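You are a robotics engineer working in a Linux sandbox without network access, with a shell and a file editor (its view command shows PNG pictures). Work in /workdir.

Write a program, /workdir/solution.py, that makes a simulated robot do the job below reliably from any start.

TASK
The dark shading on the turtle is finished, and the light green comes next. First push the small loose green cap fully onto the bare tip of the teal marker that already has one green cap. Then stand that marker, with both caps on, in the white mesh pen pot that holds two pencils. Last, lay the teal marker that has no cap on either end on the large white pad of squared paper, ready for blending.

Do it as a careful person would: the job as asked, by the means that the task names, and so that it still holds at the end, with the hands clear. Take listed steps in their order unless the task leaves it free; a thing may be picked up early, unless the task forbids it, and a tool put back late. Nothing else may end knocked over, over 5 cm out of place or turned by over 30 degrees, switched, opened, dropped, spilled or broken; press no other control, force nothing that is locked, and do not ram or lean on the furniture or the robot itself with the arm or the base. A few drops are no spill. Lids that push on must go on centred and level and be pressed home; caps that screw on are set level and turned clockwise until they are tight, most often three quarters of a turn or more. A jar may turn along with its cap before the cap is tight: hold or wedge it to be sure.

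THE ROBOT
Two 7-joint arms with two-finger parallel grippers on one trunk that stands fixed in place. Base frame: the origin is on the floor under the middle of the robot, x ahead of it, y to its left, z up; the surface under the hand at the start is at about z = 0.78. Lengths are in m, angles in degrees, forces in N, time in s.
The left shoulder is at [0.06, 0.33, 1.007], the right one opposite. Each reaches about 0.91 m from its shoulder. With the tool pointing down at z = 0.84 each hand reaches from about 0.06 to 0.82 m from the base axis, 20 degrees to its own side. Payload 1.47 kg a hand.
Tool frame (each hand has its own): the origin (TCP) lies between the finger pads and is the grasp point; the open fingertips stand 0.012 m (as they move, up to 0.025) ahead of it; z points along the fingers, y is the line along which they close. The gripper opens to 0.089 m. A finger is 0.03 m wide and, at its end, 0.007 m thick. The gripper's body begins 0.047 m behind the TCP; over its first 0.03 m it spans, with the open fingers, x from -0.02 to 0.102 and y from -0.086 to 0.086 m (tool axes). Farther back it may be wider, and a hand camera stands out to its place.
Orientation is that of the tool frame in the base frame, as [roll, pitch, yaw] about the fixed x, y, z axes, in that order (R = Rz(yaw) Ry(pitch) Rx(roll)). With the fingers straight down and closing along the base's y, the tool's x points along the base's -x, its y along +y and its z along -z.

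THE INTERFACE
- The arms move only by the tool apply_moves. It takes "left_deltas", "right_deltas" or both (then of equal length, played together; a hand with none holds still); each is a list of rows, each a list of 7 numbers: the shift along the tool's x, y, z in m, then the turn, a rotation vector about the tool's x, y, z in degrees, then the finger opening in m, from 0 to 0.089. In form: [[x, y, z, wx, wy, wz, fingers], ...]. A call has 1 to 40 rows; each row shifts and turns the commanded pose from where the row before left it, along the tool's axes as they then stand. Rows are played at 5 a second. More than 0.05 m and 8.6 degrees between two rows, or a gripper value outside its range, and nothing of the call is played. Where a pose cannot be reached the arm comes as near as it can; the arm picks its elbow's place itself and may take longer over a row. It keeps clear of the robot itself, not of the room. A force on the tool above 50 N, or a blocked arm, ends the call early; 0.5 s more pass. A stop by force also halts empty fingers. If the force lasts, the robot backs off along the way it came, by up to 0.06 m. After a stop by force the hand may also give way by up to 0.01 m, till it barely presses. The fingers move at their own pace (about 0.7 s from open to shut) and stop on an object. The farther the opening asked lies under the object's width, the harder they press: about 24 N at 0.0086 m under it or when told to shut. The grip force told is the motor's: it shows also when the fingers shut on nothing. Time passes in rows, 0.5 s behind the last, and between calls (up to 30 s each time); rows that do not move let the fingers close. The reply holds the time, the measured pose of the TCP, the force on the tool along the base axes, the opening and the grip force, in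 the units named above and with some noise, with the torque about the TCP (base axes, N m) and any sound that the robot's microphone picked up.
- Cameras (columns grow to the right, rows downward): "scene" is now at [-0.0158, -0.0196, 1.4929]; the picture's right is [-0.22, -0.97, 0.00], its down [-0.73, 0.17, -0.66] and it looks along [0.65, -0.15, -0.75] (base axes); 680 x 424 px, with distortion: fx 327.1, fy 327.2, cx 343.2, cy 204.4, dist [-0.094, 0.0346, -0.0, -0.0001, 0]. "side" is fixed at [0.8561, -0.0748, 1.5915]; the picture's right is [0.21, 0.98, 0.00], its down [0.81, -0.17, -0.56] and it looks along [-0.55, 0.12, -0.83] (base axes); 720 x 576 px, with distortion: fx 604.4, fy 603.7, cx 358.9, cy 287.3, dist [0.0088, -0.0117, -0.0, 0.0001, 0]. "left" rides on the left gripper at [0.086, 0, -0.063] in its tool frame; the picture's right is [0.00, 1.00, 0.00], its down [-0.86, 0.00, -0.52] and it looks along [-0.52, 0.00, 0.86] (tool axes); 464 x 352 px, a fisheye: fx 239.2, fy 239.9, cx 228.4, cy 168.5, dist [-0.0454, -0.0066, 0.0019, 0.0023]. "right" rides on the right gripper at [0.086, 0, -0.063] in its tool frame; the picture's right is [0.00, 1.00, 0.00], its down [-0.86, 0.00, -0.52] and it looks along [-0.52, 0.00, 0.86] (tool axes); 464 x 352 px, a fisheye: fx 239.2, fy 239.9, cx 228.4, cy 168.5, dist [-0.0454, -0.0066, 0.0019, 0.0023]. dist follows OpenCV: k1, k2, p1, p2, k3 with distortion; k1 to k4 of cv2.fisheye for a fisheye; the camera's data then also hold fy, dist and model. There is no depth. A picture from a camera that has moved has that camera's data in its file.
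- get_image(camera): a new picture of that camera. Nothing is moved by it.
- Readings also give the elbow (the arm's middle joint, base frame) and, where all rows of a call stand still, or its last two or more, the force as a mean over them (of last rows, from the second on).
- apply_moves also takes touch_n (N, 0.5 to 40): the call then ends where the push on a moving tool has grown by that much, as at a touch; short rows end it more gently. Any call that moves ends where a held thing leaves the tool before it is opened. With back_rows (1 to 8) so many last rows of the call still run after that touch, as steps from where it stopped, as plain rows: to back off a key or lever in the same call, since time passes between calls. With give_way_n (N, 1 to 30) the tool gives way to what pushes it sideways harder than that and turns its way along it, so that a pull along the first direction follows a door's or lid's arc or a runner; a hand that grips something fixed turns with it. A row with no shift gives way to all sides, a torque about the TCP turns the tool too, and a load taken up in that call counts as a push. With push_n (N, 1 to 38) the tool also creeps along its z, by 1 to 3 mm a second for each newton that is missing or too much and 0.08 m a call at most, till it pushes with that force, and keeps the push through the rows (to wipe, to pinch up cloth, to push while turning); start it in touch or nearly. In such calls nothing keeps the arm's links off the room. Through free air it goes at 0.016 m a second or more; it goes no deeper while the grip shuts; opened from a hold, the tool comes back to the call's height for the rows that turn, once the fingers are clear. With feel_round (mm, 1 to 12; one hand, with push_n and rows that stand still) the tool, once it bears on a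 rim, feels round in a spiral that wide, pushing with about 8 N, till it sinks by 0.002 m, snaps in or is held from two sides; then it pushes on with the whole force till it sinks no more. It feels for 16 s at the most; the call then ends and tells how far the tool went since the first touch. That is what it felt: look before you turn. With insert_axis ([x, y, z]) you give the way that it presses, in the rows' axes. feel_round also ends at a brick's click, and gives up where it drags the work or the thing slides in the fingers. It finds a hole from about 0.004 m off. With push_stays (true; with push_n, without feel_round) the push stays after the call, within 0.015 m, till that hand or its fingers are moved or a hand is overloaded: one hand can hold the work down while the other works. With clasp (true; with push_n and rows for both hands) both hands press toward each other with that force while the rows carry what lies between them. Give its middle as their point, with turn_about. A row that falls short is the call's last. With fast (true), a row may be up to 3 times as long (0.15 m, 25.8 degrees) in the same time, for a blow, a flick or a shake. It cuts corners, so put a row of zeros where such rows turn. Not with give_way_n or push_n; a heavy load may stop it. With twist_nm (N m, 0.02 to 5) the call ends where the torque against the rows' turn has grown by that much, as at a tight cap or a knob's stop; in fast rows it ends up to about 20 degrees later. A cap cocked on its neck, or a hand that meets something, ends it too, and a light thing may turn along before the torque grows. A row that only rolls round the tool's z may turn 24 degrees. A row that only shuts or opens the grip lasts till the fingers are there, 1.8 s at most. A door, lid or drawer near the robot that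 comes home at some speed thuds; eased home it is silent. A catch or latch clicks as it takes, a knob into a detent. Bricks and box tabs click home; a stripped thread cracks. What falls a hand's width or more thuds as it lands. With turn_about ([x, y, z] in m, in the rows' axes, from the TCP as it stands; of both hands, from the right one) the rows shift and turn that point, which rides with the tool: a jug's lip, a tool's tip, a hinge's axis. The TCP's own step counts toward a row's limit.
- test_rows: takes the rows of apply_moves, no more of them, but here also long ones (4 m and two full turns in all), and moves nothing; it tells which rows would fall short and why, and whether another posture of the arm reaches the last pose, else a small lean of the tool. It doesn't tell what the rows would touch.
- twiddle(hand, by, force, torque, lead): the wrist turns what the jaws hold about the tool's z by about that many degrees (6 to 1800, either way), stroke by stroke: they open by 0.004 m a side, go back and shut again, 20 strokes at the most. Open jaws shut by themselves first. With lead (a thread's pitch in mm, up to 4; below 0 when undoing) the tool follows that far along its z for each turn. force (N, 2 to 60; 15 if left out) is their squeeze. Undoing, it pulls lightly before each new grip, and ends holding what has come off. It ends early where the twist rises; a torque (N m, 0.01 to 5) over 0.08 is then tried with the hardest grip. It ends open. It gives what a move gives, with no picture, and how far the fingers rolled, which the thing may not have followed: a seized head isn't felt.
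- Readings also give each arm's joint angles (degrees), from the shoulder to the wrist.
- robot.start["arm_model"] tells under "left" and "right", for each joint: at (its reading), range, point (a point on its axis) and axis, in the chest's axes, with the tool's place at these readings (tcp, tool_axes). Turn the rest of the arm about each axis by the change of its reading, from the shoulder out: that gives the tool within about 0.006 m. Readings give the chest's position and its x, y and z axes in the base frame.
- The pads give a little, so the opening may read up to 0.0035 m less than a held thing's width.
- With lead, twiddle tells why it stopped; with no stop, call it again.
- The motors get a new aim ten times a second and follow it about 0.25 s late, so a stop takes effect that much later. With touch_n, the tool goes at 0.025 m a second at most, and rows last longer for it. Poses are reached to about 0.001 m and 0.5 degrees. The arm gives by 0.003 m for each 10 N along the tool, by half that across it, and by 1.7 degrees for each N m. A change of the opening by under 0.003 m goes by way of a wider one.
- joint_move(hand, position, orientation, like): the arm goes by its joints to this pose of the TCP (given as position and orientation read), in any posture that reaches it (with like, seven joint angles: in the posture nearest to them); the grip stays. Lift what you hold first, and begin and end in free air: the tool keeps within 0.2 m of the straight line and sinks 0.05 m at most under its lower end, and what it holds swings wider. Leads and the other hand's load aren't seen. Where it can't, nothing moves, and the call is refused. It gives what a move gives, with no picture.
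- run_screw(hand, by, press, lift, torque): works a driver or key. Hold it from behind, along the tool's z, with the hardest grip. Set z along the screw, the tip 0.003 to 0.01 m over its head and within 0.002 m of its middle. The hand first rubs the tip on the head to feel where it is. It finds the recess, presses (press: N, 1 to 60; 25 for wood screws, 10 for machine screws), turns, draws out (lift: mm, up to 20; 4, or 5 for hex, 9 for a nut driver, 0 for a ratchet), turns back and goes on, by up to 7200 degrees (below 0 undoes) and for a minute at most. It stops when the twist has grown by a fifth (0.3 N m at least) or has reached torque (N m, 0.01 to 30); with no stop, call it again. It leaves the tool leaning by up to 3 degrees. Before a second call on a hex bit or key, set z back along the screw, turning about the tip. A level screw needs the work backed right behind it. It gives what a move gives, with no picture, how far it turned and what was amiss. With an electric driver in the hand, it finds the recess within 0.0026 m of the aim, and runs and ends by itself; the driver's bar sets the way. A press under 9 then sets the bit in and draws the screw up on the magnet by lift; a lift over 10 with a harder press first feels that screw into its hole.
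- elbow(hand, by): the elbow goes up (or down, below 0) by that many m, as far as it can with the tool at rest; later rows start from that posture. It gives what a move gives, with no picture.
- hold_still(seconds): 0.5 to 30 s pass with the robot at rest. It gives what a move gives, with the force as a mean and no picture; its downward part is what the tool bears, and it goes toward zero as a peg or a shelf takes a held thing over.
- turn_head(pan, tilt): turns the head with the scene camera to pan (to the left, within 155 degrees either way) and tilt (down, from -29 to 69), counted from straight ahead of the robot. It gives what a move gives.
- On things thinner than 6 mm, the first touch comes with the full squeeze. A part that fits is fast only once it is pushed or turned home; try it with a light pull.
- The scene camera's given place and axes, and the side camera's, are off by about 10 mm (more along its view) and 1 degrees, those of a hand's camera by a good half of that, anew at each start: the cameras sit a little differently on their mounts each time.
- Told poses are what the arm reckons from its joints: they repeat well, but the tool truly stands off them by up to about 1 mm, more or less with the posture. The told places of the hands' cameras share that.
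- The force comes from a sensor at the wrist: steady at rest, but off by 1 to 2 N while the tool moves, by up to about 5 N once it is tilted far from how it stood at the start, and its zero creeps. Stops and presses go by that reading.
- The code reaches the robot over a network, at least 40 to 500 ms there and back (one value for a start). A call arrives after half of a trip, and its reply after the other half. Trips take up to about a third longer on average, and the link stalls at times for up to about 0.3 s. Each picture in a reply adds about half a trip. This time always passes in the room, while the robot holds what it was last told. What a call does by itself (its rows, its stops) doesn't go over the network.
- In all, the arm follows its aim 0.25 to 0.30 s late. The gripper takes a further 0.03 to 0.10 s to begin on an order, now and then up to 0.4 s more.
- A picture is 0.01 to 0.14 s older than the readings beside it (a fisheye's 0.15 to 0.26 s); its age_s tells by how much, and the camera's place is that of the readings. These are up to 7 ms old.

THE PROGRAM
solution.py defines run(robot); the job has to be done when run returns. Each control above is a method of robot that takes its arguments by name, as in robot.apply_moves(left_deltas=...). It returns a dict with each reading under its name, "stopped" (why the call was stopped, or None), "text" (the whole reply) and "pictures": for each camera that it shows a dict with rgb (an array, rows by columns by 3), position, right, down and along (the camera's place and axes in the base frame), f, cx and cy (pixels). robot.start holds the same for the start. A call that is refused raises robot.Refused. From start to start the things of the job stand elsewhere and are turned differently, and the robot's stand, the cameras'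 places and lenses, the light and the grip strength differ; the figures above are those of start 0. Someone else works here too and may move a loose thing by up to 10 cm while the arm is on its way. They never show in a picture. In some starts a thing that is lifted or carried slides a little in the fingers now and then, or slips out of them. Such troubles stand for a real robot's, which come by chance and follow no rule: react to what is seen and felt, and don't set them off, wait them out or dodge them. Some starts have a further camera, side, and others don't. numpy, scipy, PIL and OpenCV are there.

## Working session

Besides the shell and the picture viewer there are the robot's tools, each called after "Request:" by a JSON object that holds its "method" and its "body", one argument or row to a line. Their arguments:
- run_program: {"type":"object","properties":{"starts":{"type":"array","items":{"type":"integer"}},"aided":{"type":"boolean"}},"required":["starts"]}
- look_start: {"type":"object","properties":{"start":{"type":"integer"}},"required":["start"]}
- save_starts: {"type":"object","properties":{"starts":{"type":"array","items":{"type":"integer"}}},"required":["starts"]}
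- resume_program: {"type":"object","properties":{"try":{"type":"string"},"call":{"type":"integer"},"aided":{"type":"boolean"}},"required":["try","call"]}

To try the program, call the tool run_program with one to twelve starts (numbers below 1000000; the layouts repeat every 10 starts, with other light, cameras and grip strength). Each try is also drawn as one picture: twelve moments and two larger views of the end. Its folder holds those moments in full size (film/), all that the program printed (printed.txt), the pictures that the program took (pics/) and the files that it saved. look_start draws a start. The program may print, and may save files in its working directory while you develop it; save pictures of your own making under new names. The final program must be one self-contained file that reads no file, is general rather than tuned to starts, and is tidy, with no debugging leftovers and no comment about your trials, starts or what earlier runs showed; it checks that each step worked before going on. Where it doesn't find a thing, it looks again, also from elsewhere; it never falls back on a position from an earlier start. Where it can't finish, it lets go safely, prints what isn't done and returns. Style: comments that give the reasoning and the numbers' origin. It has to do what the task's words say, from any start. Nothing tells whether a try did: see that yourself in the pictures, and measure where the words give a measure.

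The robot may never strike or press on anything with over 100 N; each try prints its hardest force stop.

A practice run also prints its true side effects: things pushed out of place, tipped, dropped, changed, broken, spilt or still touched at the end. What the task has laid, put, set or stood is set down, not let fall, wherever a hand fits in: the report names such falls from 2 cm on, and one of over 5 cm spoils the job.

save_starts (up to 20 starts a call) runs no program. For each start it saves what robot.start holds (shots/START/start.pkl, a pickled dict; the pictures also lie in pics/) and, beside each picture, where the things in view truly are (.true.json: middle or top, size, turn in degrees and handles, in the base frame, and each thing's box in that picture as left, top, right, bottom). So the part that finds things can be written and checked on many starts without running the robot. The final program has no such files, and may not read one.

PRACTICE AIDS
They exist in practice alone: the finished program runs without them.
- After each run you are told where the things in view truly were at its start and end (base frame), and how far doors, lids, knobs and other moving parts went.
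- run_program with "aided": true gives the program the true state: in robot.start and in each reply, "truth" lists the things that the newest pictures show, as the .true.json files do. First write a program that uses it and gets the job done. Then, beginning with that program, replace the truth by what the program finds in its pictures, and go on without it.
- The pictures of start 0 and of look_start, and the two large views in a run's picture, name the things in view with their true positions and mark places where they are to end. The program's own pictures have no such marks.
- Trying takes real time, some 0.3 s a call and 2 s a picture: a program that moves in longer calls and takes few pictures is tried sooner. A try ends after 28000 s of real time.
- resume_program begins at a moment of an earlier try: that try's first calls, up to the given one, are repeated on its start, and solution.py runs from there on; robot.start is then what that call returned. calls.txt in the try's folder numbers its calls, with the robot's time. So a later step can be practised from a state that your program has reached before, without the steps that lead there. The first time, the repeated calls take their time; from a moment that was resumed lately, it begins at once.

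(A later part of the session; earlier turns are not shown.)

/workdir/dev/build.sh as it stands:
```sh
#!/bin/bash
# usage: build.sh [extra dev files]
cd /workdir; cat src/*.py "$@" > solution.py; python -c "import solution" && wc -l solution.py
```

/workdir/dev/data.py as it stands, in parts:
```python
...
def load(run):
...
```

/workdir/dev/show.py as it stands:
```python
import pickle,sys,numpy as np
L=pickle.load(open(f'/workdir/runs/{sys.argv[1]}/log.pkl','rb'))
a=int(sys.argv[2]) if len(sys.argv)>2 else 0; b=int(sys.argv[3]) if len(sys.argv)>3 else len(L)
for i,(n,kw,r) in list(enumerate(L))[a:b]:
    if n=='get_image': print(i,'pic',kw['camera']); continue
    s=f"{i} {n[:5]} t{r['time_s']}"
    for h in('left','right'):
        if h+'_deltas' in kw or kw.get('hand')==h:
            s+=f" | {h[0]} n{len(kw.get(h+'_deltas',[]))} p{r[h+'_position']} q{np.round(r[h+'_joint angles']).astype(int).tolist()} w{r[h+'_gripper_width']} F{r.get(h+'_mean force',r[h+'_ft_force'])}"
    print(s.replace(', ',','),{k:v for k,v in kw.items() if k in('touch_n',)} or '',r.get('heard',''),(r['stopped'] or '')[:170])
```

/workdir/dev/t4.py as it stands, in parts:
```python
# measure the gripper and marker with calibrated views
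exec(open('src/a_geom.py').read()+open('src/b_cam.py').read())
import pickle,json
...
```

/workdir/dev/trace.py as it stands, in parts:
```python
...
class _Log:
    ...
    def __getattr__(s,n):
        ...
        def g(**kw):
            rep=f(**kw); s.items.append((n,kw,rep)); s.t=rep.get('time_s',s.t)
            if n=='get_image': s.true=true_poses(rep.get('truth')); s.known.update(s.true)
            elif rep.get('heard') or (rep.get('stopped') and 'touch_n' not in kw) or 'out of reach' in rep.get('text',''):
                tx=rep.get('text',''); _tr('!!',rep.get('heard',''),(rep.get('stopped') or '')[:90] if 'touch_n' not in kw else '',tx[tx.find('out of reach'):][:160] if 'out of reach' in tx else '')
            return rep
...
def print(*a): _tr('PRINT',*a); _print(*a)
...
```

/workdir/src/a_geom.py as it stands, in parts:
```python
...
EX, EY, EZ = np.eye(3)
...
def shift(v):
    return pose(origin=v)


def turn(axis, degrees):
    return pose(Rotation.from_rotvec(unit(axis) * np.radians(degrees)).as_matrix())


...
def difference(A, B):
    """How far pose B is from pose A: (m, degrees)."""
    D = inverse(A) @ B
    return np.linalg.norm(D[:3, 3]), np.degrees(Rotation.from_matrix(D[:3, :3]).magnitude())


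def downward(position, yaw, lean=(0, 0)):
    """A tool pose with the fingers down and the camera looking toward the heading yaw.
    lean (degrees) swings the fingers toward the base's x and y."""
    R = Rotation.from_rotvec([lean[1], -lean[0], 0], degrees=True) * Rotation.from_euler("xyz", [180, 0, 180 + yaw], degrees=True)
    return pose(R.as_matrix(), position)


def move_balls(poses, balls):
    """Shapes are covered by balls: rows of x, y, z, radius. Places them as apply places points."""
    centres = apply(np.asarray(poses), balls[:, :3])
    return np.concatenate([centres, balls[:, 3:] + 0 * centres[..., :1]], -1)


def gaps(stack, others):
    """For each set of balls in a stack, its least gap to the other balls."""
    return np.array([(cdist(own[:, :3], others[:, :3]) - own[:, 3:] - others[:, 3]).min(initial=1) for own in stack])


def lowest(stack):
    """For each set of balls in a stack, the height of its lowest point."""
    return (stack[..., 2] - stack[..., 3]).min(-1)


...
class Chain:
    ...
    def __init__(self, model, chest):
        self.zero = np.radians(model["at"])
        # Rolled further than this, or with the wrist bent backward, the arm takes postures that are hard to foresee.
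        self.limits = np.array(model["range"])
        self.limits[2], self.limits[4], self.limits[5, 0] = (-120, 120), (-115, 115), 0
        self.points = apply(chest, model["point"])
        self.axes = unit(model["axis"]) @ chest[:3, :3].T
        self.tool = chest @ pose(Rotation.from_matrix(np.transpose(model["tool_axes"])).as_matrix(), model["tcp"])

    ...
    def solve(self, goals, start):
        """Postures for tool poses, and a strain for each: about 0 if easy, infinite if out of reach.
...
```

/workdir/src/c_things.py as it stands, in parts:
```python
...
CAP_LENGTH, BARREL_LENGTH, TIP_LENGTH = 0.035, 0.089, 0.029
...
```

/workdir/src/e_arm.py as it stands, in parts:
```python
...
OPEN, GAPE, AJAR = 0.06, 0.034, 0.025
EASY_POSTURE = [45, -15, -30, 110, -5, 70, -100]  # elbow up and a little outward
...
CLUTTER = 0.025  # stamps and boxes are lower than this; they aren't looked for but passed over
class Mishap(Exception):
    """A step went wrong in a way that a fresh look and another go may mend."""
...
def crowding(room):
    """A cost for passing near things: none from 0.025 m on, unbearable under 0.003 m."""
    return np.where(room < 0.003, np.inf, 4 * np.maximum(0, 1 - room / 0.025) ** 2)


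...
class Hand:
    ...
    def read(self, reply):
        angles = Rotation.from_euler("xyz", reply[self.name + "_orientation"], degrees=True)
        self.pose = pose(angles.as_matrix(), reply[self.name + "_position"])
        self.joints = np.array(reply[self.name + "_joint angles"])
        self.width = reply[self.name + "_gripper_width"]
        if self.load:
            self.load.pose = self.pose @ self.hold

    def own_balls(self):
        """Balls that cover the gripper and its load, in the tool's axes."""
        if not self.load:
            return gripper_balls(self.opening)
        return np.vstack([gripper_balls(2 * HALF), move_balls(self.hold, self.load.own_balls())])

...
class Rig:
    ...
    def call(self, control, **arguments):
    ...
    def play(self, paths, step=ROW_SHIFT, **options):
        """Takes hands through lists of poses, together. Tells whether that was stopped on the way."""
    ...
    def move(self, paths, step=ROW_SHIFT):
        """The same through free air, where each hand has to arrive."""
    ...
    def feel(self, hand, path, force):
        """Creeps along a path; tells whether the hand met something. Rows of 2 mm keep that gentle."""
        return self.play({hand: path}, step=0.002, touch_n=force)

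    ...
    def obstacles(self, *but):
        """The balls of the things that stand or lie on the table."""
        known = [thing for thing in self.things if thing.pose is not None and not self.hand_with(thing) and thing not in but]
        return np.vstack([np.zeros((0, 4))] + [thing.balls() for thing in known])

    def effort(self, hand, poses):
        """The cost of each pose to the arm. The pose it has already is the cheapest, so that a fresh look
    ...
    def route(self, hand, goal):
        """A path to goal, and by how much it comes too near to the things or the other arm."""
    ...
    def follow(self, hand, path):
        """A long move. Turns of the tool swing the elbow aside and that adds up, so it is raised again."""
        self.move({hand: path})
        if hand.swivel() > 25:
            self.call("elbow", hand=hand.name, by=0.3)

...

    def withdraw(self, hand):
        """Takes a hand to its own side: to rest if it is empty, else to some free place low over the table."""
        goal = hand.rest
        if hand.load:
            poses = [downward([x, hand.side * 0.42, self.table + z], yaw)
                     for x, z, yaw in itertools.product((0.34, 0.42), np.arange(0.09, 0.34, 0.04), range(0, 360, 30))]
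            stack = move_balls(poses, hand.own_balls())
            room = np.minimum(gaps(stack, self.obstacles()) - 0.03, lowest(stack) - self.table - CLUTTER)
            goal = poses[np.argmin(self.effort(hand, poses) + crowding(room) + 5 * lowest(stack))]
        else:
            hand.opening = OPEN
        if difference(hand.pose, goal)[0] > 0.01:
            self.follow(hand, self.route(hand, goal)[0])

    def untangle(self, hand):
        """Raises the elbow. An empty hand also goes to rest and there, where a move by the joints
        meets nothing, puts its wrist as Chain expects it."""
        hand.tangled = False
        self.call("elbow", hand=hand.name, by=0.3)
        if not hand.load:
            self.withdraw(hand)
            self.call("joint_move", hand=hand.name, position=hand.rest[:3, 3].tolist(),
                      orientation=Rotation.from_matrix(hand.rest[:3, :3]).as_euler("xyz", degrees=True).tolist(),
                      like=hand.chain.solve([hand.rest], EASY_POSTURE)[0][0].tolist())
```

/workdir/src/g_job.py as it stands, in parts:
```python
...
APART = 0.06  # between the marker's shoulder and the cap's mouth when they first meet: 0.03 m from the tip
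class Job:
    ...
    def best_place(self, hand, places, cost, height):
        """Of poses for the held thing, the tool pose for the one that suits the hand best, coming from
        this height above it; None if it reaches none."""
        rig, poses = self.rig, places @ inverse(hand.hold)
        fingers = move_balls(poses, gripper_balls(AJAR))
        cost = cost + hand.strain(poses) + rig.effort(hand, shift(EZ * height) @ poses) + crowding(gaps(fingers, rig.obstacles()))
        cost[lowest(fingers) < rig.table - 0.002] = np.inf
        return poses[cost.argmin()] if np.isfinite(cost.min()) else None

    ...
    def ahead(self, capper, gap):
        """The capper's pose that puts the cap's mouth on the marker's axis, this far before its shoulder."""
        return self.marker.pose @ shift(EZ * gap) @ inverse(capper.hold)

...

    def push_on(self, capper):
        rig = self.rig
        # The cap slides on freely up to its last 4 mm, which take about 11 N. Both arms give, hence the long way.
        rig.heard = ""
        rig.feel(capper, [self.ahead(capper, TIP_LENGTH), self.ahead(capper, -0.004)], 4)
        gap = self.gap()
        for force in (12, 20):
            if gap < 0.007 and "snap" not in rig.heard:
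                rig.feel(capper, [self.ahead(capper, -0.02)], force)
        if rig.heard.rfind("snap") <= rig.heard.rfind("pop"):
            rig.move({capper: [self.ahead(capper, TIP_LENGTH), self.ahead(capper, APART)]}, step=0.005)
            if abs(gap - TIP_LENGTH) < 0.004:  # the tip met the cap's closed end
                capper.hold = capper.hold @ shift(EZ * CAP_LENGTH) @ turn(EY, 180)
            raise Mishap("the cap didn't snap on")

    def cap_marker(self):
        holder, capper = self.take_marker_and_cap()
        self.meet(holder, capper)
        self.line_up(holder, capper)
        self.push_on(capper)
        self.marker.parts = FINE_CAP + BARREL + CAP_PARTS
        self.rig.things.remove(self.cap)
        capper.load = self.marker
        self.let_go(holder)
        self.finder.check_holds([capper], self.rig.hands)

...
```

```bash
cd /workdir && python dev/show.py 013_start3 0 54 | cut -c1-260; cat src/b_cam.py
```

```text
0 start t0.0   
1 turn_ t1.2   
2 apply t5.0 | l n15 p[0.2997,0.5799,1.05] q[28,-50,-49,126,-36,92,-121] w0.0601 F[-0.34,0.26,0.07]   
3 elbow t6.5 | l n0 p[0.3002,0.5796,1.0498] q[-15,-29,-24,128,-12,79,-145] w0.0601 F[0.2,-0.3,-0.1]   
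4 apply t10.6 | r n17 p[0.3,-0.5803,1.05] q[23,-46,-48,126,-32,89,-124] w0.0601 F[-0.4,-0.34,0.0]   
5 elbow t12.3 | r n0 p[0.3004,-0.5799,1.05] q[-29,-27,-14,128,-6,78,-150] w0.0601 F[-0.3,0.3,-0.1]   
6 pic scene
7 apply t17.4 | l n9 p[0.4006,0.4,1.0205] q[-2,-31,-17,138,10,67,-140] w0.0601 F[0.93,0.05,0.2] | r n9 p[0.4001,-0.3996,1.0201] q[-15,-30,-6,138,16,68,-146] w0.0601 F[0.08,0.37,-0.06]   
8 pic left
9 pic right
10 apply t21.7 | l n16 p[0.4206,0.2004,1.0195] q[-25,-40,49,138,4,58,-31] w0.0601 F[0.03,-0.58,-0.16] | r n16 p[0.4195,-0.2002,1.0195] q[-36,-51,56,138,18,61,-44] w0.0601 F[-0.13,0.18,0.01]   
11 pic left
12 pic right
13 apply t25.9 | l n15 p[0.5598,0.2394,0.9999] q[-18,33,46,74,-23,104,-64] w0.0601 F[-0.39,-0.6,-0.22] | r n15 p[0.5597,-0.2402,1.0004] q[-129,-38,122,74,20,103,-96] w0.0601 F[-0.16,0.01,0.29]   
14 pic left
15 pic right
16 apply t29.8 | l n14 p[0.5202,0.3408,1.0] q[-62,21,67,98,-8,88,-143] w0.0601 F[0.0,0.06,-0.14] | r n14 p[0.5202,-0.3394,0.9999] q[-140,-16,127,97,19,91,-166] w0.0601 F[-0.34,-0.04,-0.05]   
17 pic left
18 pic right
19 apply t39.4 | r n13 p[0.2997,-0.5798,1.0504] q[-156,47,132,126,-33,90,-123] w0.0601 F[-0.46,-0.21,-0.07]   
20 elbow t40.6 | r n0 p[0.3,-0.5797,1.0502] q[-175,35,142,127,-21,82,-135] w0.0601 F[-0.3,0.0,0.1]   
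21 apply t46.4 | l n25 p[0.4193,-0.1961,0.9944] q[14,30,53,89,-29,59,12] w0.0601 F[0.59,-0.12,-0.08]   
22 elbow t47.7 | l n0 p[0.4202,-0.1964,0.9946] q[34,23,27,90,-12,55,3] w0.0601 F[0.0,0.2,0.0]   
23 pic left
24 apply t52.0 | l n16 p[0.3999,0.2029,0.9911] q[15,-22,5,134,2,67,-41] w0.0601 F[0.04,0.15,-0.14]   
25 pic left
26 apply t55.3 | l n9 p[0.46,0.0226,0.9902] q[22,6,16,106,-2,68,-21] w0.0601 F[0.2,-0.46,-0.09]   
27 pic left
28 apply t59.1 | l n13 p[0.6478,0.2923,0.9902] q[2,23,2,83,-1,74,-56] w0.0601 F[0.41,-0.07,-0.25]   
29 pic left
30 apply t62.8 | l n9 p[0.6699,0.2789,0.8776] q[7,32,-3,88,1,60,-31] w0.0601 F[0.47,-0.06,-0.65]   
31 pic left
32 apply t64.8 | l n4 p[0.6686,0.2794,0.8423] q[6,34,-2,90,2,56,-32] w0.0339 F[0.18,-0.28,-0.62]   
33 apply t69.5 | l n20 p[0.669,0.2792,0.8084] q[6,37,-2,91,2,52,-32] w0.0339 F[0.05,-0.31,-0.2] {'touch_n': 3}  
34 pic left
35 apply t71.2 | l n3 p[0.669,0.2792,0.8085] q[6,37,-2,91,2,52,-32] w0.0137 F[0.08,-0.26,-0.16]   
36 apply t73.1 | l n6 p[0.6686,0.2799,0.8525] q[6,34,-2,90,2,57,-32] w0.0137 F[0.06,-0.02,-0.24]   
37 apply t79.6 | r n28 p[0.5167,-0.0005,0.8788] q[-9,50,53,80,-12,81,-115] w0.0601 F[-0.41,0.14,-0.5]   
38 elbow t81.1 | r n0 p[0.517,-0.0007,0.879] q[15,39,16,79,14,82,-131] w0.0601 F[-0.5,0.1,-0.1]   
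39 pic right
40 apply t83.9 | r n7 p[0.4691,0.0208,0.8918] q[25,18,17,108,-6,55,-130] w0.0601 F[-0.14,0.11,-0.06]   
41 pic right
42 apply t86.4 | r n5 p[0.4708,0.0193,0.856] q[24,21,18,109,-9,51,-139] w0.0339 F[0.0,0.23,-0.38]   
43 apply t91.0 | r n20 p[0.4702,0.0204,0.822] q[24,25,18,111,-10,46,-139] w0.0339 F[-0.28,0.06,-0.14] {'touch_n': 3}  
44 pic right
45 apply t93.0 | r n3 p[0.4705,0.0204,0.8234] q[24,24,18,111,-10,46,-139] w0.014 F[-0.43,-0.08,1.67]   
46 apply t94.8 | r n6 p[0.4705,0.0204,0.8658] q[23,20,19,109,-8,52,-140] w0.014 F[-0.47,0.17,0.17]   
47 apply t104.4 | r n40 p[0.5095,0.0171,0.8911] q[27,36,-2,83,33,82,-4] w0.0137 F[-0.9,0.1,-0.2]   
48 apply t110.9 | r n29 p[0.5508,0.014,0.9167] q[19,46,-10,81,73,98,138] w0.0137 F[-1.15,-0.45,-0.07]   
49 apply t113.6 | l n10 p[0.4665,0.1577,0.8936] q[9,-6,11,140,18,36,-54] w0.0133 F[0.08,-0.11,-0.23]   
50 apply t114.9 | r n3 p[0.5509,0.014,0.9167] q[19,46,-10,81,73,98,138] w0.0137 F[-0.98,-0.56,-0.14]   
51 apply t116.4 | l n4 p[0.4809,0.1335,0.9029] q[10,-4,12,136,17,36,-51] w0.0133 F[0.5,-0.07,-0.23] | r n4 p[0.55,0.0128,0.9168] q[19,46,-10,82,73,98,138] w0.0137 F[-0.88,-0.49,-0.05]   
52 pic left
53 pic right


# ---------------------------------------------------------------- cameras

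TEAL, GREEN, WHITE, RED = range(4)


def ramp(value, none, full):
    return np.clip((value - none) / (full - none), 0, 1)


def log_colour(rgb):
    """log(R / G), log(B / G) and log G: light and shade change only the last. 6 tames the grain of black."""
    r, g, b = np.moveaxis(np.log(rgb + 6), -1, 0)
    return np.stack([r - g, b - g, g], -1)


def wood_tint(views, table):
    """The middling colour of the work area, which is the wood's as this camera renders it."""
    points = Chart((0.3, -0.45), (0.7, 0.45), table, 0.005).points
    return np.median(np.vstack([log_colour(view.sample(points)[view.shows(points)]) for view in views]), 0)


class View:
    """One picture with its camera. mount is what calibration found to add to the told pose, tint is
    the wood's colour in this camera, screens are boxes (pose, corner, opposite corner) that hide things."""

    def __init__(self, picture, mount=np.eye(4), tint=None, screens=()):
        self.rgb, self.tint, self.screens = np.asarray(picture["rgb"], np.float32), tint, screens
        axes = np.column_stack([picture["right"], picture["down"], picture["along"]])
        self.told = pose(Rotation.from_matrix(axes).as_matrix(), picture["position"])
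        self.pose = self.told @ mount
        self.focal = np.array([picture["f"], picture.get("fy", picture["f"])])
        self.centre = np.array([picture["cx"], picture["cy"]])
        self.dist = np.concatenate([picture.get("dist", []), np.zeros(5)])
        self.fisheye = picture.get("model") == "fisheye"

    def colours(self):
        """How surely each pixel is TEAL, GREEN, WHITE and RED, from 0 to 1. With white paper at (0, 0),
        (log R/G, log B/G) measures (0.18, -0.19) for the wood, (-0.1 to -0.8, 0.1) for a barrel,
        (-0.3, -1) for a cap and (1, -0.1) for the red pencil."""
        u, v, light = np.moveaxis(log_colour(cv2.GaussianBlur(self.rgb, (0, 0), 0.6)) - self.tint, -1, 0)
        # The exposure changes from picture to picture, so brightness is counted from the wood in this one.
        light = light - np.median(np.append(light[np.hypot(u, v) < 0.08], 0))
        u, v = u + 0.18, v - 0.19
        teal = ramp(u, -0.02, -0.18) * ramp(v, -0.32, -0.18) * ramp(light, 0.35, 0.05) * ramp(light, -2.2, -1.8)
        green = ramp(v, -0.25, -0.55) * ramp(u, 0.02, -0.12)
        white = ramp(light + v, -0.15, 0.35) * ramp(np.hypot(u, v), 0.24, 0.12)
        return np.float32(np.stack([teal, green, white, ramp(u, 0.3, 0.6) * ramp(v, -0.45, -0.3)], -1))

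    def _stretch(self, angle):
        k = self.dist
        return angle * (1 + k[0] * angle ** 2 + k[1] * angle ** 4 + k[2] * angle ** 6 + k[3] * angle ** 8)

    def project(self, points):
        """Pixels of points; far outside the picture for those the lens doesn't take in."""
        P = (np.asarray(points) - self.pose[:3, 3]) @ self.pose[:3, :3]
        radius = np.linalg.norm(P[..., :2], axis=-1, keepdims=True) + 1e-12
        angle = np.arctan2(radius, P[..., 2:])
        if self.fisheye:
            flat = P[..., :2] / radius * self._stretch(angle)
        else:
            k1, k2, p1, p2, k3 = self.dist[:5]
            x, y = np.moveaxis(P[..., :2] / np.maximum(P[..., 2:], 1e-3), -1, 0)
            r2 = x * x + y * y
            gain = 1 + r2 * (k1 + r2 * (k2 + r2 * k3))
            flat = np.stack([x * gain + 2 * p1 * x * y + p2 * (r2 + 2 * x * x),
                             y * gain + p1 * (r2 + 2 * y * y) + 2 * p2 * x * y], -1)
        # The fisheyes' image circle ends a little over 1 rad from the axis.
        return np.where(angle < 1.02, flat * self.focal + self.centre, -1e3)

    def rays(self, pixels):
        """Directions of a fisheye's pixels in the camera's own axes."""
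        flat = (pixels - self.centre) / self.focal
        radius = np.linalg.norm(flat, axis=-1, keepdims=True) + 1e-12
        angles = np.linspace(0, 1.4, 700)
        angle = np.interp(radius, self._stretch(angles), angles)
        return np.concatenate([flat / radius * np.sin(angle), np.cos(angle)], -1)

    def depth(self):
        """How far each pixel sees before a screen is in the way; 0 along the picture's border."""
        depth = np.pad(np.full(np.array(self.rgb.shape[:2]) - 6, 9, np.float32), 3)
        if self.screens:
            rays = np.float32(self.rays(np.indices(depth.shape[::-1]).T)).reshape(-1, 3).T
        for T, low, high in self.screens:
            camera = np.float32(inverse(T) @ self.pose)
            a, b = (np.float32([low, high])[..., None] - camera[:3, 3:]) / (camera[:3, :3] @ rays + 1e-9)
            enter, leave = np.minimum(a, b).max(0), np.maximum(a, b).min(0)
            depth = np.minimum(depth, np.where((0 < enter) & (enter < leave), enter, 9).reshape(depth.shape))
        return depth

    def shows(self, points):
        """Which points lie in the picture and aren't behind a screen."""
        return self.sample(points, cv2.erode(self.depth, np.ones((3, 3)))) > np.linalg.norm(points - self.pose[:3, 3], axis=-1)

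    def sample(self, points, image=None):
        """The picture's colours (or another image's values) where these points appear."""
        return pick(self.rgb if image is None else image, self.project(points))


def pick(image, pixels):
    """Bilinear values of an image at pixels (... x 2); 0 outside."""
    grid = np.asarray(pixels, np.float32)
    flat = grid.reshape(-1, 2)
    padded = np.resize(flat, (len(flat) // 512 + 1, 512, 2))  # cv2.remap limits each side's length
    values = cv2.remap(image, padded, None, cv2.INTER_LINEAR)
    return values.reshape((-1,) + image.shape[2:])[:len(flat)].reshape(grid.shape[:-1] + image.shape[2:])


class Chart:
    """A level grid of points (rows along x, columns along y) on which pictures are laid flat."""

    def __init__(self, low, high, z, step):
        self.low, self.step, self.z = np.asarray(low, float), step, z
        count = np.round((np.asarray(high) - self.low) / step).astype(int) + 1
        self.points = self.place(np.moveaxis(np.indices(count), 0, -1))

    def place(self, cells):
        xy = self.low + np.asarray(cells) * self.step
        return np.concatenate([xy, np.full(xy.shape[:-1] + (1,), self.z)], -1)


def match_grain(a, b, table, reach):
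    """Rays of two views that meet the same bit of wood grain, found by correlating patches of
    both pictures laid flat on the table; reach is the largest shift looked for, in chart cells."""
    middle = (a.pose[:2, 3] + b.pose[:2, 3]) / 2
    chart = Chart(middle - 0.3, middle + 0.3, table, 0.0012)
    flat, both = [], True
    for view in (a, b):
        pixels = view.project(chart.points)
        grey = np.log(pick(view.rgb, pixels).mean(-1) + 20)
        flat.append(cv2.GaussianBlur(grey, (0, 0), 0.9) - cv2.GaussianBlur(grey, (0, 0), 5))
        # The camera's own fingers begin just under the picture's middle.
        both = both & np.all((pixels > 2) & (pixels < [view.rgb.shape[1] - 3, view.centre[1] + 0.12 * view.focal[1]]), -1)
    half = 16
    rim = half + reach
    both = ndimage.minimum_filter(both, 2 * half + 5)
    here, there = [], []
    for i, j in itertools.product(range(rim, len(both) - rim, 14), repeat=2):
        if not both[i, j]:
            continue
        score = cv2.matchTemplate(flat[1][i - rim:i + rim + 1, j - rim:j + rim + 1],
                                  flat[0][i - half:i + half + 1, j - half:j + half + 1], cv2.TM_CCOEFF_NORMED)
        u, v = np.unravel_index(score.argmax(), score.shape)
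        if score[u, v] < 0.65 or min(u, v) == 0 or max(u, v) == 2 * reach:
            continue
        s = score[u - 1:u + 2, v - 1:v + 2]
        twist = (s[2, 2] - s[2, 0] - s[0, 2] + s[0, 0]) / 4
        bend = np.array([[s[2, 1] - 2 * s[1, 1] + s[0, 1], twist], [twist, s[1, 2] - 2 * s[1, 1] + s[1, 0]]])
        if np.linalg.eigvalsh(bend).max() > -0.03:  # a patch with one straight edge slides along it
            continue
        here.append([i, j])
        there.append([i + u - reach, j + v - reach] - np.linalg.solve(bend, [s[2, 1] - s[0, 1], s[1, 2] - s[1, 0]]) / 2)
    return [unit(apply(inverse(view.pose), chart.place(np.reshape(cells, (-1, 2))))) for view, cells in ((a, here), (b, there))]


def calibrate(groups, table):
    """Finds how each hand camera truly sits, and the table's height, from groups of views of the
    table (one group a camera): only the right values make the grain of all views coincide.
    Gives the mounts, the height and for each camera the number of patches that agree."""
    views = [(k, view) for k, group in enumerate(groups) for view in group]
    # The unknowns and their told errors: each mount (6 mm, 0.6 degrees), each view's arm pose
    # (under 1 mm) and last the table's height.
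    spread = np.array([0.006, 0.006, 0.006, 0.01, 0.01, 0.01] * len(groups)
                      + [0.0004, 0.0004, 0.0004, 0.001, 0.001, 0.001] * len(views) + [0.003])
    x = np.zeros(len(spread))

    def poses(x):
        parts = [nudge(v) for v in x[:-1].reshape(-1, 6)]
        return [view.told @ parts[k] @ parts[len(groups) + i] for i, (k, view) in enumerate(views)]

    def misses(x):
        """Where the two rays of each match meet the table apart, in pixels (of about 1/240 rad)."""
        found, Ts = [], poses(x)
        for pair, rays in matches:
            ends, heights = [], [Ts[i][2, 3] - table - x[-1] for i in pair]
            for i, ray, height in zip(pair, rays, heights):
                d = ray @ Ts[i][:3, :3].T
                ends.append(Ts[i][:2, 3] - d[:, :2] * height / d[:, 2:])
            found.append((ends[0] - ends[1]) / np.mean(heights) * 240)
        return found

    pairs = [(i, j) for i, j in itertools.combinations(range(len(views)), 2) if views[i][0] == views[j][0]]
    for reach, noises in ((28, (10, 3, 1)), (6, (1, 0.5)), (3, (0.5,))):
        matches = [((i, j), match_grain(views[i][1], views[j][1], table + x[-1], reach)) for i, j in pairs]
        for noise in noises:
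            x = robust_fit(lambda v: np.concatenate(misses(v)).ravel() / noise, x, spread, 1, 3)
        for (_, view), T in zip(views, poses(x)):
            view.pose = T
    agreed = np.zeros(len(groups), int)
    for ((i, _), _), miss in zip(matches, misses(x)):
        agreed[views[i][0]] += np.sum(np.linalg.norm(miss, axis=1) < 0.8)
    return [nudge(v) for v in x[:6 * len(groups)].reshape(-1, 6)], table + x[-1], agreed
```

```bash
cd /workdir && python - <<'E'
import pickle,numpy as np
L=pickle.load(open('runs/013_start3/log.pkl','rb'))
m=L[0][2]['arm_model']['right']
for k in m: print(k,np.round(m[k],3).tolist())
print(L[3][2]['text'][:1500])
E
python dev/show.py 012_start10 0 30 | cut -c1-230 | grep -v pic
```

```text
at [58.43, -25.52, -20.79, 118.89, -8.82, 85.21, -139.69]
range [[-175.0, 175.0], [-116.0, 118.0], [-175.0, 175.0], [-3.0, 181.0], [-175.0, 175.0], [-95.0, 178.0], [-175.0, 175.0]]
point [[0.06, -0.33, 0.0], [0.06, -0.33, 0.0], [-0.006, -0.438, 0.264], [0.033, -0.41, 0.286], [0.306, -0.194, 0.333], [0.306, -0.194, 0.333], [0.364, -0.145, 0.236]]
axis [[0.0, 0.0, 1.0], [-0.852, 0.524, 0.0], [-0.226, -0.367, 0.902], [-0.629, 0.762, 0.153], [0.76, 0.644, -0.083], [-0.646, 0.763, 0.0], [0.0, 0.0, -1.0]]
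0 start t0.0   
1 apply t1.2 | l n2 p[0.4366,0.1525,1.0653] q[50,-13,-22,114,-5,79,-150] w0.06 F[0.09,-0.01,0.02]   
2 joint t2.7 | l n0 p[0.2992,0.5812,1.0494] q[17,-42,-46,126,-28,87,-128] w0.06 F[-0.1,0.0,0.2]   
3 apply t3.9 | r n2 p[0.4316,-0.1684,1.0724] q[65,-18,-35,114,-11,81,-147] w0.06 F[0.12,-0.16,0.44]   
4 joint t6.4 | r n0 p[0.3016,-0.5793,1.0502] q[18,-42,-45,126,-29,86,-128] w0.06 F[0.1,0.0,0.3]   
5 turn_ t7.6   
7 apply t13.5 | l n9 p[0.399,0.3996,1.0195] q[31,-43,-42,139,-13,67,-121] w0.06 F[0.22,0.02,0.08] | r n9 p[0.399,-0.4013,1.0204] q[31,-43,-42,138,-12,68,-121] w0.06 F[0.28,0.26,0.33]   
10 apply t18.1 | l n19 p[0.4208,0.1999,1.021] q[16,-25,16,136,-23,63,-9] w0.06 F[0.06,-0.05,-0.09] | r n19 p[0.4189,-0.1995,1.0192] q[16,-26,17,137,-23,62,-9] w0.06 F[0.21,0.32,0.16]   
13 apply t21.3 | l n12 p[0.5599,0.2396,0.9998] q[8,27,8,75,-8,101,-75] w0.06 F[0.04,0.07,-0.04] | r n12 p[0.56,-0.2405,0.9994] q[7,27,8,75,-8,101,-75] w0.06 F[0.55,0.05,0.41]   
16 apply t24.9 | l n14 p[0.52,0.3401,0.9998] q[-15,10,10,98,7,88,-156] w0.06 F[0.06,0.13,-0.11] | r n14 p[0.5197,-0.3396,1.0005] q[-15,10,10,97,7,88,-156] w0.06 F[0.29,0.02,0.41]   
19 apply t33.8 | r n11 p[0.3126,-0.2074,0.9888] q[-2,-43,22,147,15,74,-140] w0.06 F[-0.17,0.12,0.32]   
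21 apply t37.0 | l n12 p[0.3618,0.0917,0.99] q[3,-20,32,130,12,68,-122] w0.06 F[-0.06,-0.14,-0.05]   
23 apply t42.1 | l n19 p[0.3008,0.5813,1.0504] q[-24,-27,-18,128,-8,78,-148] w0.06 F[0.0,0.49,-0.1]   
24 apply t44.3 | r n8 p[0.4213,-0.0887,0.9892] q[-8,-10,39,121,6,66,-122] w0.06 F[0.45,0.33,0.24]   
26 apply t49.4 | l n20 p[0.6152,0.1768,0.9909] q[1,21,17,87,-6,73,-100] w0.06 F[0.21,-0.09,-0.32]   
28 apply t54.8 | l n18 p[0.6192,0.1818,0.8718] q[10,26,6,98,-3,56,-20] w0.06 F[0.03,0.07,-0.35]   Traceback (most recent call last):
  File "<stdin>", line 4, in <module>
    return _wrapfunc(a, 'round', decimals=decimals, out=out)
    return _wrapit(obj, method, *args, **kwds)
    result = getattr(arr, method)(*args, **kwds)
numpy._core._exceptions._UFuncOutputCastingError: Cannot cast ufunc 'multiply' output from dtype('float64') to dtype('bool') with casting rule 'same_kind'
```

```bash
cd /workdir && grep -E "TRIAL|round|heard" runs/013_start3/trace.txt | cut -c1-330
```

```text
65 t131 TRIAL 0 0 0 first stop 0.7
66 t134    heard snap
72 t146 TRIAL 1 0 0 first stop 0.4
73 t149    round [0.3,-0.1,-0.9] snap 3.8 stopped in row 2 (right hand): it sank and bears again, or is held from two sides; the commanded pose is now the measured one [0.2, -1.0, 0.0] | ['the right tool went since the first touch: [-0.0027, 0.0055, -0.0037]', 'heard: snap', 'stopped in row 2 (right hand): it sank and bears agai
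73 t149    heard snap
82 t162 TRIAL 2 0 0 first stop 10.2
83 t166    round [0.8,-0.2,-0.6] snap 4.0 stopped in row 2 (right hand): it sank and bears again, or is held from two sides; the commanded pose is now the measured one [-0.6, -0.9, 0.2] | ['the right tool went since the first touch: [-0.0024, 0.0048, -0.0034]', 'heard: snap', 'stopped in row 2 (right hand): it sank and bears aga
83 t166    heard snap
92 t177 TRIAL 0 2 0 first stop 11.2
93 t182    round [0.9,0.1,-0.6] snap 4.5 stopped in row 2 (right hand): it sank and bears again, or is held from two sides; the commanded pose is now the measured one [-0.8, -1.2, 0.0] | ['the right tool went since the first touch: [-0.009, 0.012, -0.0068]', 'heard: snap', 'stopped in row 2 (right hand): it sank and bears again,
93 t182    heard snap
102 t194 TRIAL -1.5 -1.5 0 first stop 11.9
103 t198    round [0.1,0.2,0.0] snap 4.4 stopped in row 2 (right hand): it sank and bears again, or is held from two sides; the commanded pose is now the measured one [-0.1, -0.9, 0.0] | ['the right tool went since the first touch: [-0.0064, 0.013, -0.0076]', 'heard: snap', 'stopped in row 2 (right hand): it sank and bears again
103 t198    heard snap
112 t212 TRIAL 0 -2 4 first stop 0.7
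113 t215    round [0.5,-0.3,-0.6] snap 3.5 stopped in row 2 (right hand): it sank and bears again, or is held from two sides; the commanded pose is now the measured one [0.2, -1.1, -0.1] | ['the right tool went since the first touch: [-0.0021, 0.0049, -0.0034]', 'heard: snap', 'stopped in row 2 (right hand): it sank and bears ag
113 t215    heard snap
122 t228 TRIAL 2 0 -5 first stop 1.3
123 t232    round [0.6,0.3,-0.3] snap 4.0 stopped in row 2 (right hand): it sank and bears again, or is held from two sides; the commanded pose is now the measured one [-0.6, -1.4, 0.7] | ['the right tool went since the first touch: [-0.0035, 0.0044, -0.0031]', 'heard: snap', 'stopped in row 2 (right hand): it sank and bears aga
123 t232    heard snap
132 t244 TRIAL 3 0 0 first stop 11.3
133 t249    round [0.9,-0.7,-0.2] snap 4.5 stopped in row 2 (right hand): it sank and bears again, or is held from two sides; the commanded pose is now the measured one [-0.1, -1.6, 1.1] | ['the right tool went since the first touch: [-0.0031, 0.0046, -0.0027]', 'heard: snap', 'stopped in row 2 (right hand): it sank and bears ag
133 t249    heard snap
142 t262 TRIAL 0 0 0 first stop 0.6
143 t266    round [0.0,0.2,-0.1] snap 3.7 stopped in row 2 (right hand): it sank and bears again, or is held from two sides; the commanded pose is now the measured one [-0.1, -1.0, -0.3] | ['the right tool went since the first touch: [-0.0032, 0.0048, -0.0035]', 'heard: snap', 'stopped in row 2 (right hand): it sank and bears ag
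143 t266    heard snap
```

```bash
cd /workdir && python - <<'E'
import re
p='src/a_geom.py'; s=open(p).read()
s=s.replace('''        # Rolled further than this, or with the wrist bent backward, the arm takes postures that are hard to foresee.
        self.limits = np.array(model["range"])
        self.limits[2], self.limits[4], self.limits[5, 0] = (-120, 120), (-115, 115), 0
''','''        # With the forearm rolled further than this, or the wrist bent backward, the arm's postures are hard to foresee.
        self.limits = np.array(model["range"])
        self.limits[4], self.limits[5, 0] = (-115, 115), 0
''')
open(p,'w').write(s)

p='src/e_arm.py'; s=open(p).read()
a=s.index('    def withdraw(self, hand):')
s=s[:a]+'''    def withdraw(self, hand):
        """Takes a hand to its own side: to rest if it is empty, else to some free place low over the table."""
        if hand.load:
            poses = [downward([x, hand.side * 0.42, self.table + z], yaw)
                     for x, z, yaw in itertools.product((0.34, 0.42), np.arange(0.09, 0.34, 0.04), range(0, 360, 30))]
            stack = move_balls(poses, hand.own_balls())
            room = np.minimum(gaps(stack, self.obstacles()) - 0.03, lowest(stack) - self.table - CLUTTER)
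            goal = poses[np.argmin(self.effort(hand, poses) + crowding(room) + 5 * lowest(stack))]
            return self.follow(hand, self.route(hand, goal)[0])
        hand.opening = OPEN
        if difference(hand.pose, hand.rest)[0] > 0.01 and self.play({hand: self.route(hand, hand.rest)[0]}):
            raise Mishap(f"the {hand.name} hand was stopped on its way to rest")
        # An arm's posture drifts as it works. Out here a move by the joints meets nothing and sets it right.
        easy = hand.chain.solve([hand.rest], EASY_POSTURE)[0][0]
        if np.abs(easy - hand.joints).max() > 25:
            self.call("joint_move", hand=hand.name, position=hand.rest[:3, 3].tolist(), like=easy.tolist(),
                      orientation=Rotation.from_matrix(hand.rest[:3, :3]).as_euler("xyz", degrees=True).tolist())

    def untangle(self, hand):
        """Gives an arm that has fallen short an easier posture."""
        hand.tangled = False
        self.call("elbow", hand=hand.name, by=0.3)
        if not hand.load:
            self.withdraw(hand)
'''
open(p,'w').write(s)

p='src/g_job.py'; s=open(p).read()
a=s.index('    def push_on(self, capper):'); b=s.index('    def cap_marker(self):')
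s=s[:a]+'''    def push_on(self, capper):
        """Slides the cap over the tip and presses it home, which takes about 11 N and ends with a snap."""
        rig = self.rig

        def snapped():
            return rig.heard.rfind("snap") > rig.heard.rfind("pop")

        rig.heard = ""
        rig.feel(capper, [self.ahead(capper, TIP_LENGTH), self.ahead(capper, -0.004)], 3)  # the arms give a little
        gap = self.gap()
        # A cap that is 1.5 mm or more off catches on the cone behind the tip; feeling round finds the way on.
        for force in (14, 20):
            if gap < 0.02 and not snapped():
                rig.call("apply_moves", **{capper.name + "_deltas": [[0] * 7] * 2},
                         push_n=force, feel_round=3, insert_axis=(-capper.hold[:3, 2]).tolist())
        if not snapped():
            rig.move({capper: [self.ahead(capper, TIP_LENGTH), self.ahead(capper, APART)]}, step=0.005)
            if abs(gap - TIP_LENGTH) < 0.004:  # the tip met the cap's closed end
                capper.hold = capper.hold @ shift(EZ * CAP_LENGTH) @ turn(EY, 180)
            raise Mishap("the cap didn't snap on")

'''+s[b:]
open(p,'w').write(s)

p='dev/trace.py'; s=open(p).read()
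s=s.replace("elif rep.get('heard') or (rep.get('stopped') and 'touch_n' not in kw) or 'out of reach' in rep.get('text',''):","elif n!='elbow' and (rep.get('heard') or (rep.get('stopped') and 'touch_n' not in kw) or 'out of reach' in rep.get('text','')):")
s=s.replace("tx[tx.find('out of reach'):][:160] if","tx[tx.find('out of reach'):].split('\\n')[0][:160] if")
open(p,'w').write(s)
E
dev/build.sh dev/trace.py
```

```text
1715 solution.py
```

Request:
{"method": "run_program", "body": {
  "starts": [3],
  "aided": true
}}

```text
start 3: the program ran to its end; ended at 200 s after 89 calls; force stops 0; side effects: none; picture: runs/014_start3/film.png
truly, at the start (base frame, m): dark green marker middle [0.672, 0.278, 0.786], turned -126.0 degrees; pen pot top [0.467, -0.246, 0.784], turned -1.0 degrees; light green marker middle [0.41, 0.215, 0.786], turned 0.0 degrees; grid paper pad middle [0.604, 0.0, 0.782], turned -3.0 degrees; pencil middle [0.484, -0.241, 0.857], turned -2.0 degrees; pencil middle [0.483, -0.252, 0.857], turned -1.0 degrees; dark green fine tip cap middle [0.609, 0.322, 0.787], turned 54.0 degrees; pen pot middle [0.467, -0.246, 0.829], turned -1.0 degrees; dark green brush tip cap middle [0.47, 0.02, 0.797], turned -90.0 degrees; turtle card strip middle [0.571, -0.004, 0.784], its own corners [[0.502, -0.09, 0.784], [0.676, 0.026, 0.784], [0.639, 0.082, 0.784], [0.466, -0.035, 0.784]], 100% lying open; thanks stamp middle [0.695, 0.435, 0.789], turned -82.0 degrees; white card panel middle [0.598, -0.195, 0.78], its own corners [[0.53, -0.15, 0.78], [0.533, -0.245, 0.78], [0.666, -0.24, 0.78], [0.663, -0.145, 0.78]], 100% lying open; stamp scrubber middle [0.575, 0.54, 0.786], turned -88.0 degrees; turtle stamp middle [0.794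, 0.171, 0.789], turned -40.0 degrees; green card strip middle [0.59, -0.31, 0.78], its own corners [[0.538, -0.275, 0.78], [0.533, -0.335, 0.78], [0.642, -0.345, 0.78], [0.647, -0.285, 0.78]], 100% lying open; flower stamp middle [0.7, 0.525, 0.789], turned -100.0 degrees
truly, at the end (base frame, m): dark green marker middle [0.467, -0.222, 0.878], turned -93.0 degrees; pen pot top [0.467, -0.246, 0.784], turned -1.0 degrees; light green marker middle [0.635, -0.028, 0.79], turned -58.0 degrees; grid paper pad middle [0.604, 0.0, 0.782], turned -3.0 degrees; spray button middle [0.58, 0.675, 0.892], slid to -0.0 (shut 0.0, open 0.006); stamp cleaner spray middle [0.58, 0.675, 0.83], turned -90.0 degrees; stamp scrubber middle [0.575, 0.54, 0.786], turned -88.0 degrees; dotted embossing plate middle [0.575, -0.475, 0.783], turned -88.0 degrees; dark green brush tip cap middle [0.467, -0.222, 0.925], turned -3.0 degrees; pencil middle [0.483, -0.252, 0.857], turned -1.0 degrees; pencil middle [0.484, -0.242, 0.857], turned -2.0 degrees; pen pot middle [0.467, -0.246, 0.829], turned -1.0 degrees; gift box lid middle [0.575, 0.84, 0.816], turned -84.0 degrees
truly, parts that move: spray button slides from 0 (shut) to 6 (open) mm: -0 at the start, -0 to -0 on the way, -0 at the end; square punch ram slides from 0 (shut) to 8 (open) mm: -0 at the start, -0 to -0 on the way, -0 at the end; square punch lever turns from 0 (shut) to 20 (open) degrees: -0 at the start, -0 to -0 on the way, -0 at the end; turtle stamp case lid turns from 0 (shut) to 178 (open) degrees: -0 at the start, -0 to -0 on the way, -0 at the end
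The job is done.
```

View /workdir/runs/014_start3/film.png

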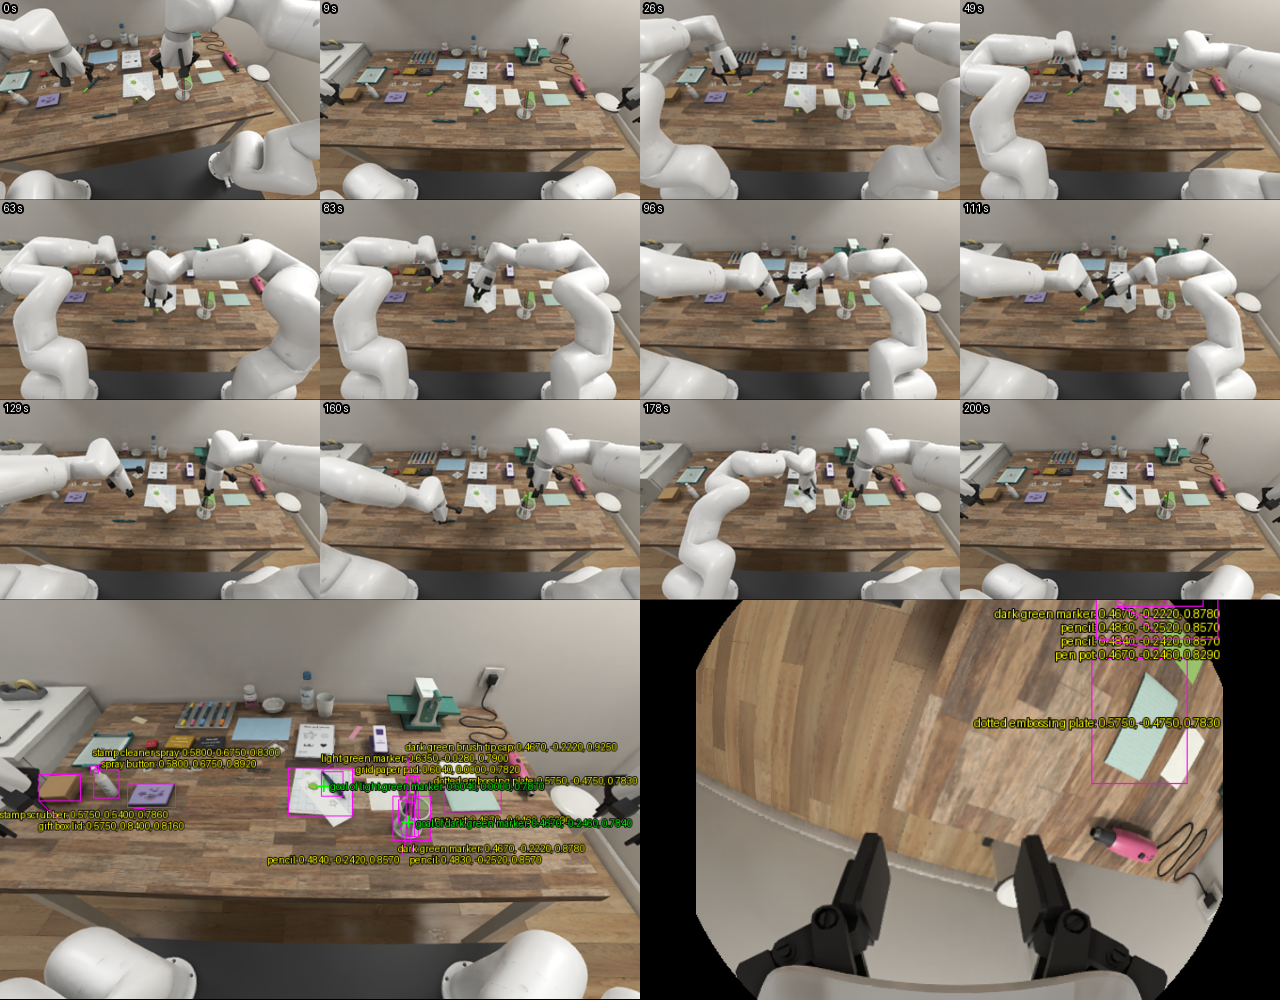

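```bash
cd /workdir && cut -c1-190 runs/014_start3/trace.txt; cp solution.py dev/sol_014.py
```

```text
2 t5 withdraw left
3 t9 withdraw right
4 t9 clue M [(0.38, 0.0), (0.22, 0.0)] ['[648.0,293.0]'] true [658.0,288.0]
4 t9 clue B [(0.43, 0.0), (0.42, 0.0)] ['[400.0,206.0]', '[400.0,207.0]'] true [410.0,202.0]
4 t9 clue C [(0.91, 0.0), (0.73, -0.0)] ['[457.0,26.0]', '[465.0,26.0]'] true [470.0,20.0]
4 t9 clue pot [(0.5, 0.0)] ['[449.0,-238.0]'] true [467.0,-246.0]
4 t9 clue pad [(0.82, 0.0), (0.45, 0.0)] ['[586.0,6.0]', '[555.0,7.0]'] true [604.0,0.0]
16 t26 ready 0.7802 cpu7.9
18 t34 sight pot True [(0.65,0.0)] [467.0,-247.0,829.0] err[-0.5,-0.5,0.2] 0deg  
20 t37 sight B True [(0.69,0.0),(0.69,-0.0)] [411.0,201.0,787.0] err[1.3,-0.5,0.3] 0deg  
22 t40 sight C True [(0.97,0.0),(0.38,0.0)] [471.0,19.0,798.0] err[1.0,-0.8,0.2] 0deg  
24 t44 sight M True [(0.85,-0.0),(0.28,0.0)] [658.0,288.0,787.0] err[0.4,-0.9,0.3] 0deg  
26 t49 sight M True [(0.96,0.42),(0.96,0.42)] [658.0,288.0,787.0] err[0.5,-0.9,0.3] 1deg  
28 t55 feel left 3 False left 0.8  [0.2, -0.3, -0.1]
30 t57 fingers left 0 0.0137
33 t63 sight C True [(0.95,0.45),(0.65,0.24)] [470.0,19.0,798.0] err[-0.1,-0.7,0.2] 0deg  
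33 t63 sight pot False [(0.18,0.01)]    
35 t70 feel right 3 False left 1.2  [-0.3, 0.0, 0.2]
37 t72 fingers right 0 0.014
38 t74 meeting left ('[500.0,100.0,890.0]', [0.48, -0.84, 0.26]) cpu0.8
45 t96 hold  M slid[-0.9,-0.7,-0.1] 1.3d err[1.0,-0.5,1.4] 0deg C slid[4.0,0.4,-1.4] -7.3d err[-1.1,-2.5,0.8] 93deg | miss[2.3,-1.1,62.2] 7.8d
48 t98 hold  M slid[-0.9,0.3,0.4] -0.7d err[0.2,0.6,0.9] 0deg C slid[-2.6,-0.4,1.4] 3.3d err[-0.4,-1.1,0.2] 81deg | miss[-1.3,1.3,34.6] 3.4d
51 t100 hold  M slid[0.3,0.1,-0.4] 0.7d err[0.3,0.2,1.2] 0deg C slid[-0.3,0.3,0.1] 1.7d err[0.3,-0.7,0.0] 85deg | miss[1.1,-0.7,33.9] 2.2d
53 t107 feel right 3 True left 3.6 gap [0.3,-0.0,1.0] [-0.7, -1.4, -0.6]
54 t111 !! snap stopped in row 2 (right hand): it sank and bears again, or is held from two sides; the com 
55 t112 fingers left 0.025 0.0246
58 t114 hold  M slid[-1.4,-0.5,1.6] 1.3d err[-0.6,2.1,-0.6] 0deg
60 t118 hold  M slid[-0.3,0.2,0.4] -0.2d err[-0.2,1.5,-2.1] 1deg
61 t118 sight pot True [(0.64,0.32),(0.17,0.0)] [466.0,-247.0,829.0] err[-0.7,-0.8,0.2] 0deg  
64 t134 feel right 2.5 True left 6.3  [-0.4, 0.4, 0.7]
65 t135 fingers right 0.025 0.0254
68 t139 sight pot True [(0.59,0.0)] [467.0,-246.0,829.0] err[-0.2,-0.0,0.2] 0deg  
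68 t139 stands_in True err[-0.9,6.0,1.5] 9deg
70 t142 sight pad True [(0.84,0.0),(0.5,0.0)] [605.0,1.0,784.0] err[1.3,1.0,0.2] 0deg  
72 t150 sight B True [(0.71,0.35),(0.7,0.34)] [411.0,200.0,787.0] err[1.1,-1.3,0.3] 0deg  
74 t158 feel left 3 False left 1.3  [0.0, -0.2, -0.3]
76 t160 fingers left 0 0.0137
79 t165 hold  B slid[-0.2,-0.6,-3.2] 0.2d err[-0.2,-1.1,4.2] 0deg
80 t165 sight pad True [(0.83,0.42),(0.44,0.24)] [605.0,0.0,784.0] err[1.0,0.5,0.2] 0deg  
83 t178 feel left 2.5 True left 11.2  [0.3, -0.4, 0.4]
84 t180 fingers left 0.025 0.0246
87 t187 sight pad True [(0.8,0.0),(0.46,0.0)] [605.0,1.0,784.0] err[1.0,1.5,0.2] 0deg  
87 t187 sight B True [(0.83,0.0),(0.82,0.0)] [625.0,-35.0,794.0] err[0.9,-0.0,4.0] 0deg  
87 t187 lies_on True [[-37.0,-77.0,10.0],[80.0,6.0,10.0]]
88 t193 withdraw left
89 t200 withdraw right
89 t200 PRINT The job is done.
```

```bash
cd /workdir && sed -i 's/cost\[lowest(fingers) < rig.table - 0.002\] = np.inf/cost[lowest(fingers) < rig.table - 0.005] = np.inf/' src/g_job.py && dev/build.sh dev/trace.py && cat > dev/brief.sh <<'E'
#!/bin/bash
# usage: brief.sh RUN  -> only the notable lines of each start
cd /workdir
for d in $(ls -d runs/$1_start* | sort -V); do echo "== $d"; grep -E "PRINT|!!|^[0-9]+ t[0-9]+ x |False \[|untangle|still_there|meeting|Error|Traceback|stands_in|cpu[0-9][0-9]" $d/trace.txt | grep -v "snap stopped in row 2" | grep -v "job is done" | cut -c1-${2:-150}; done
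E
chmod +x dev/brief.sh
```

```text
1715 solution.py
```

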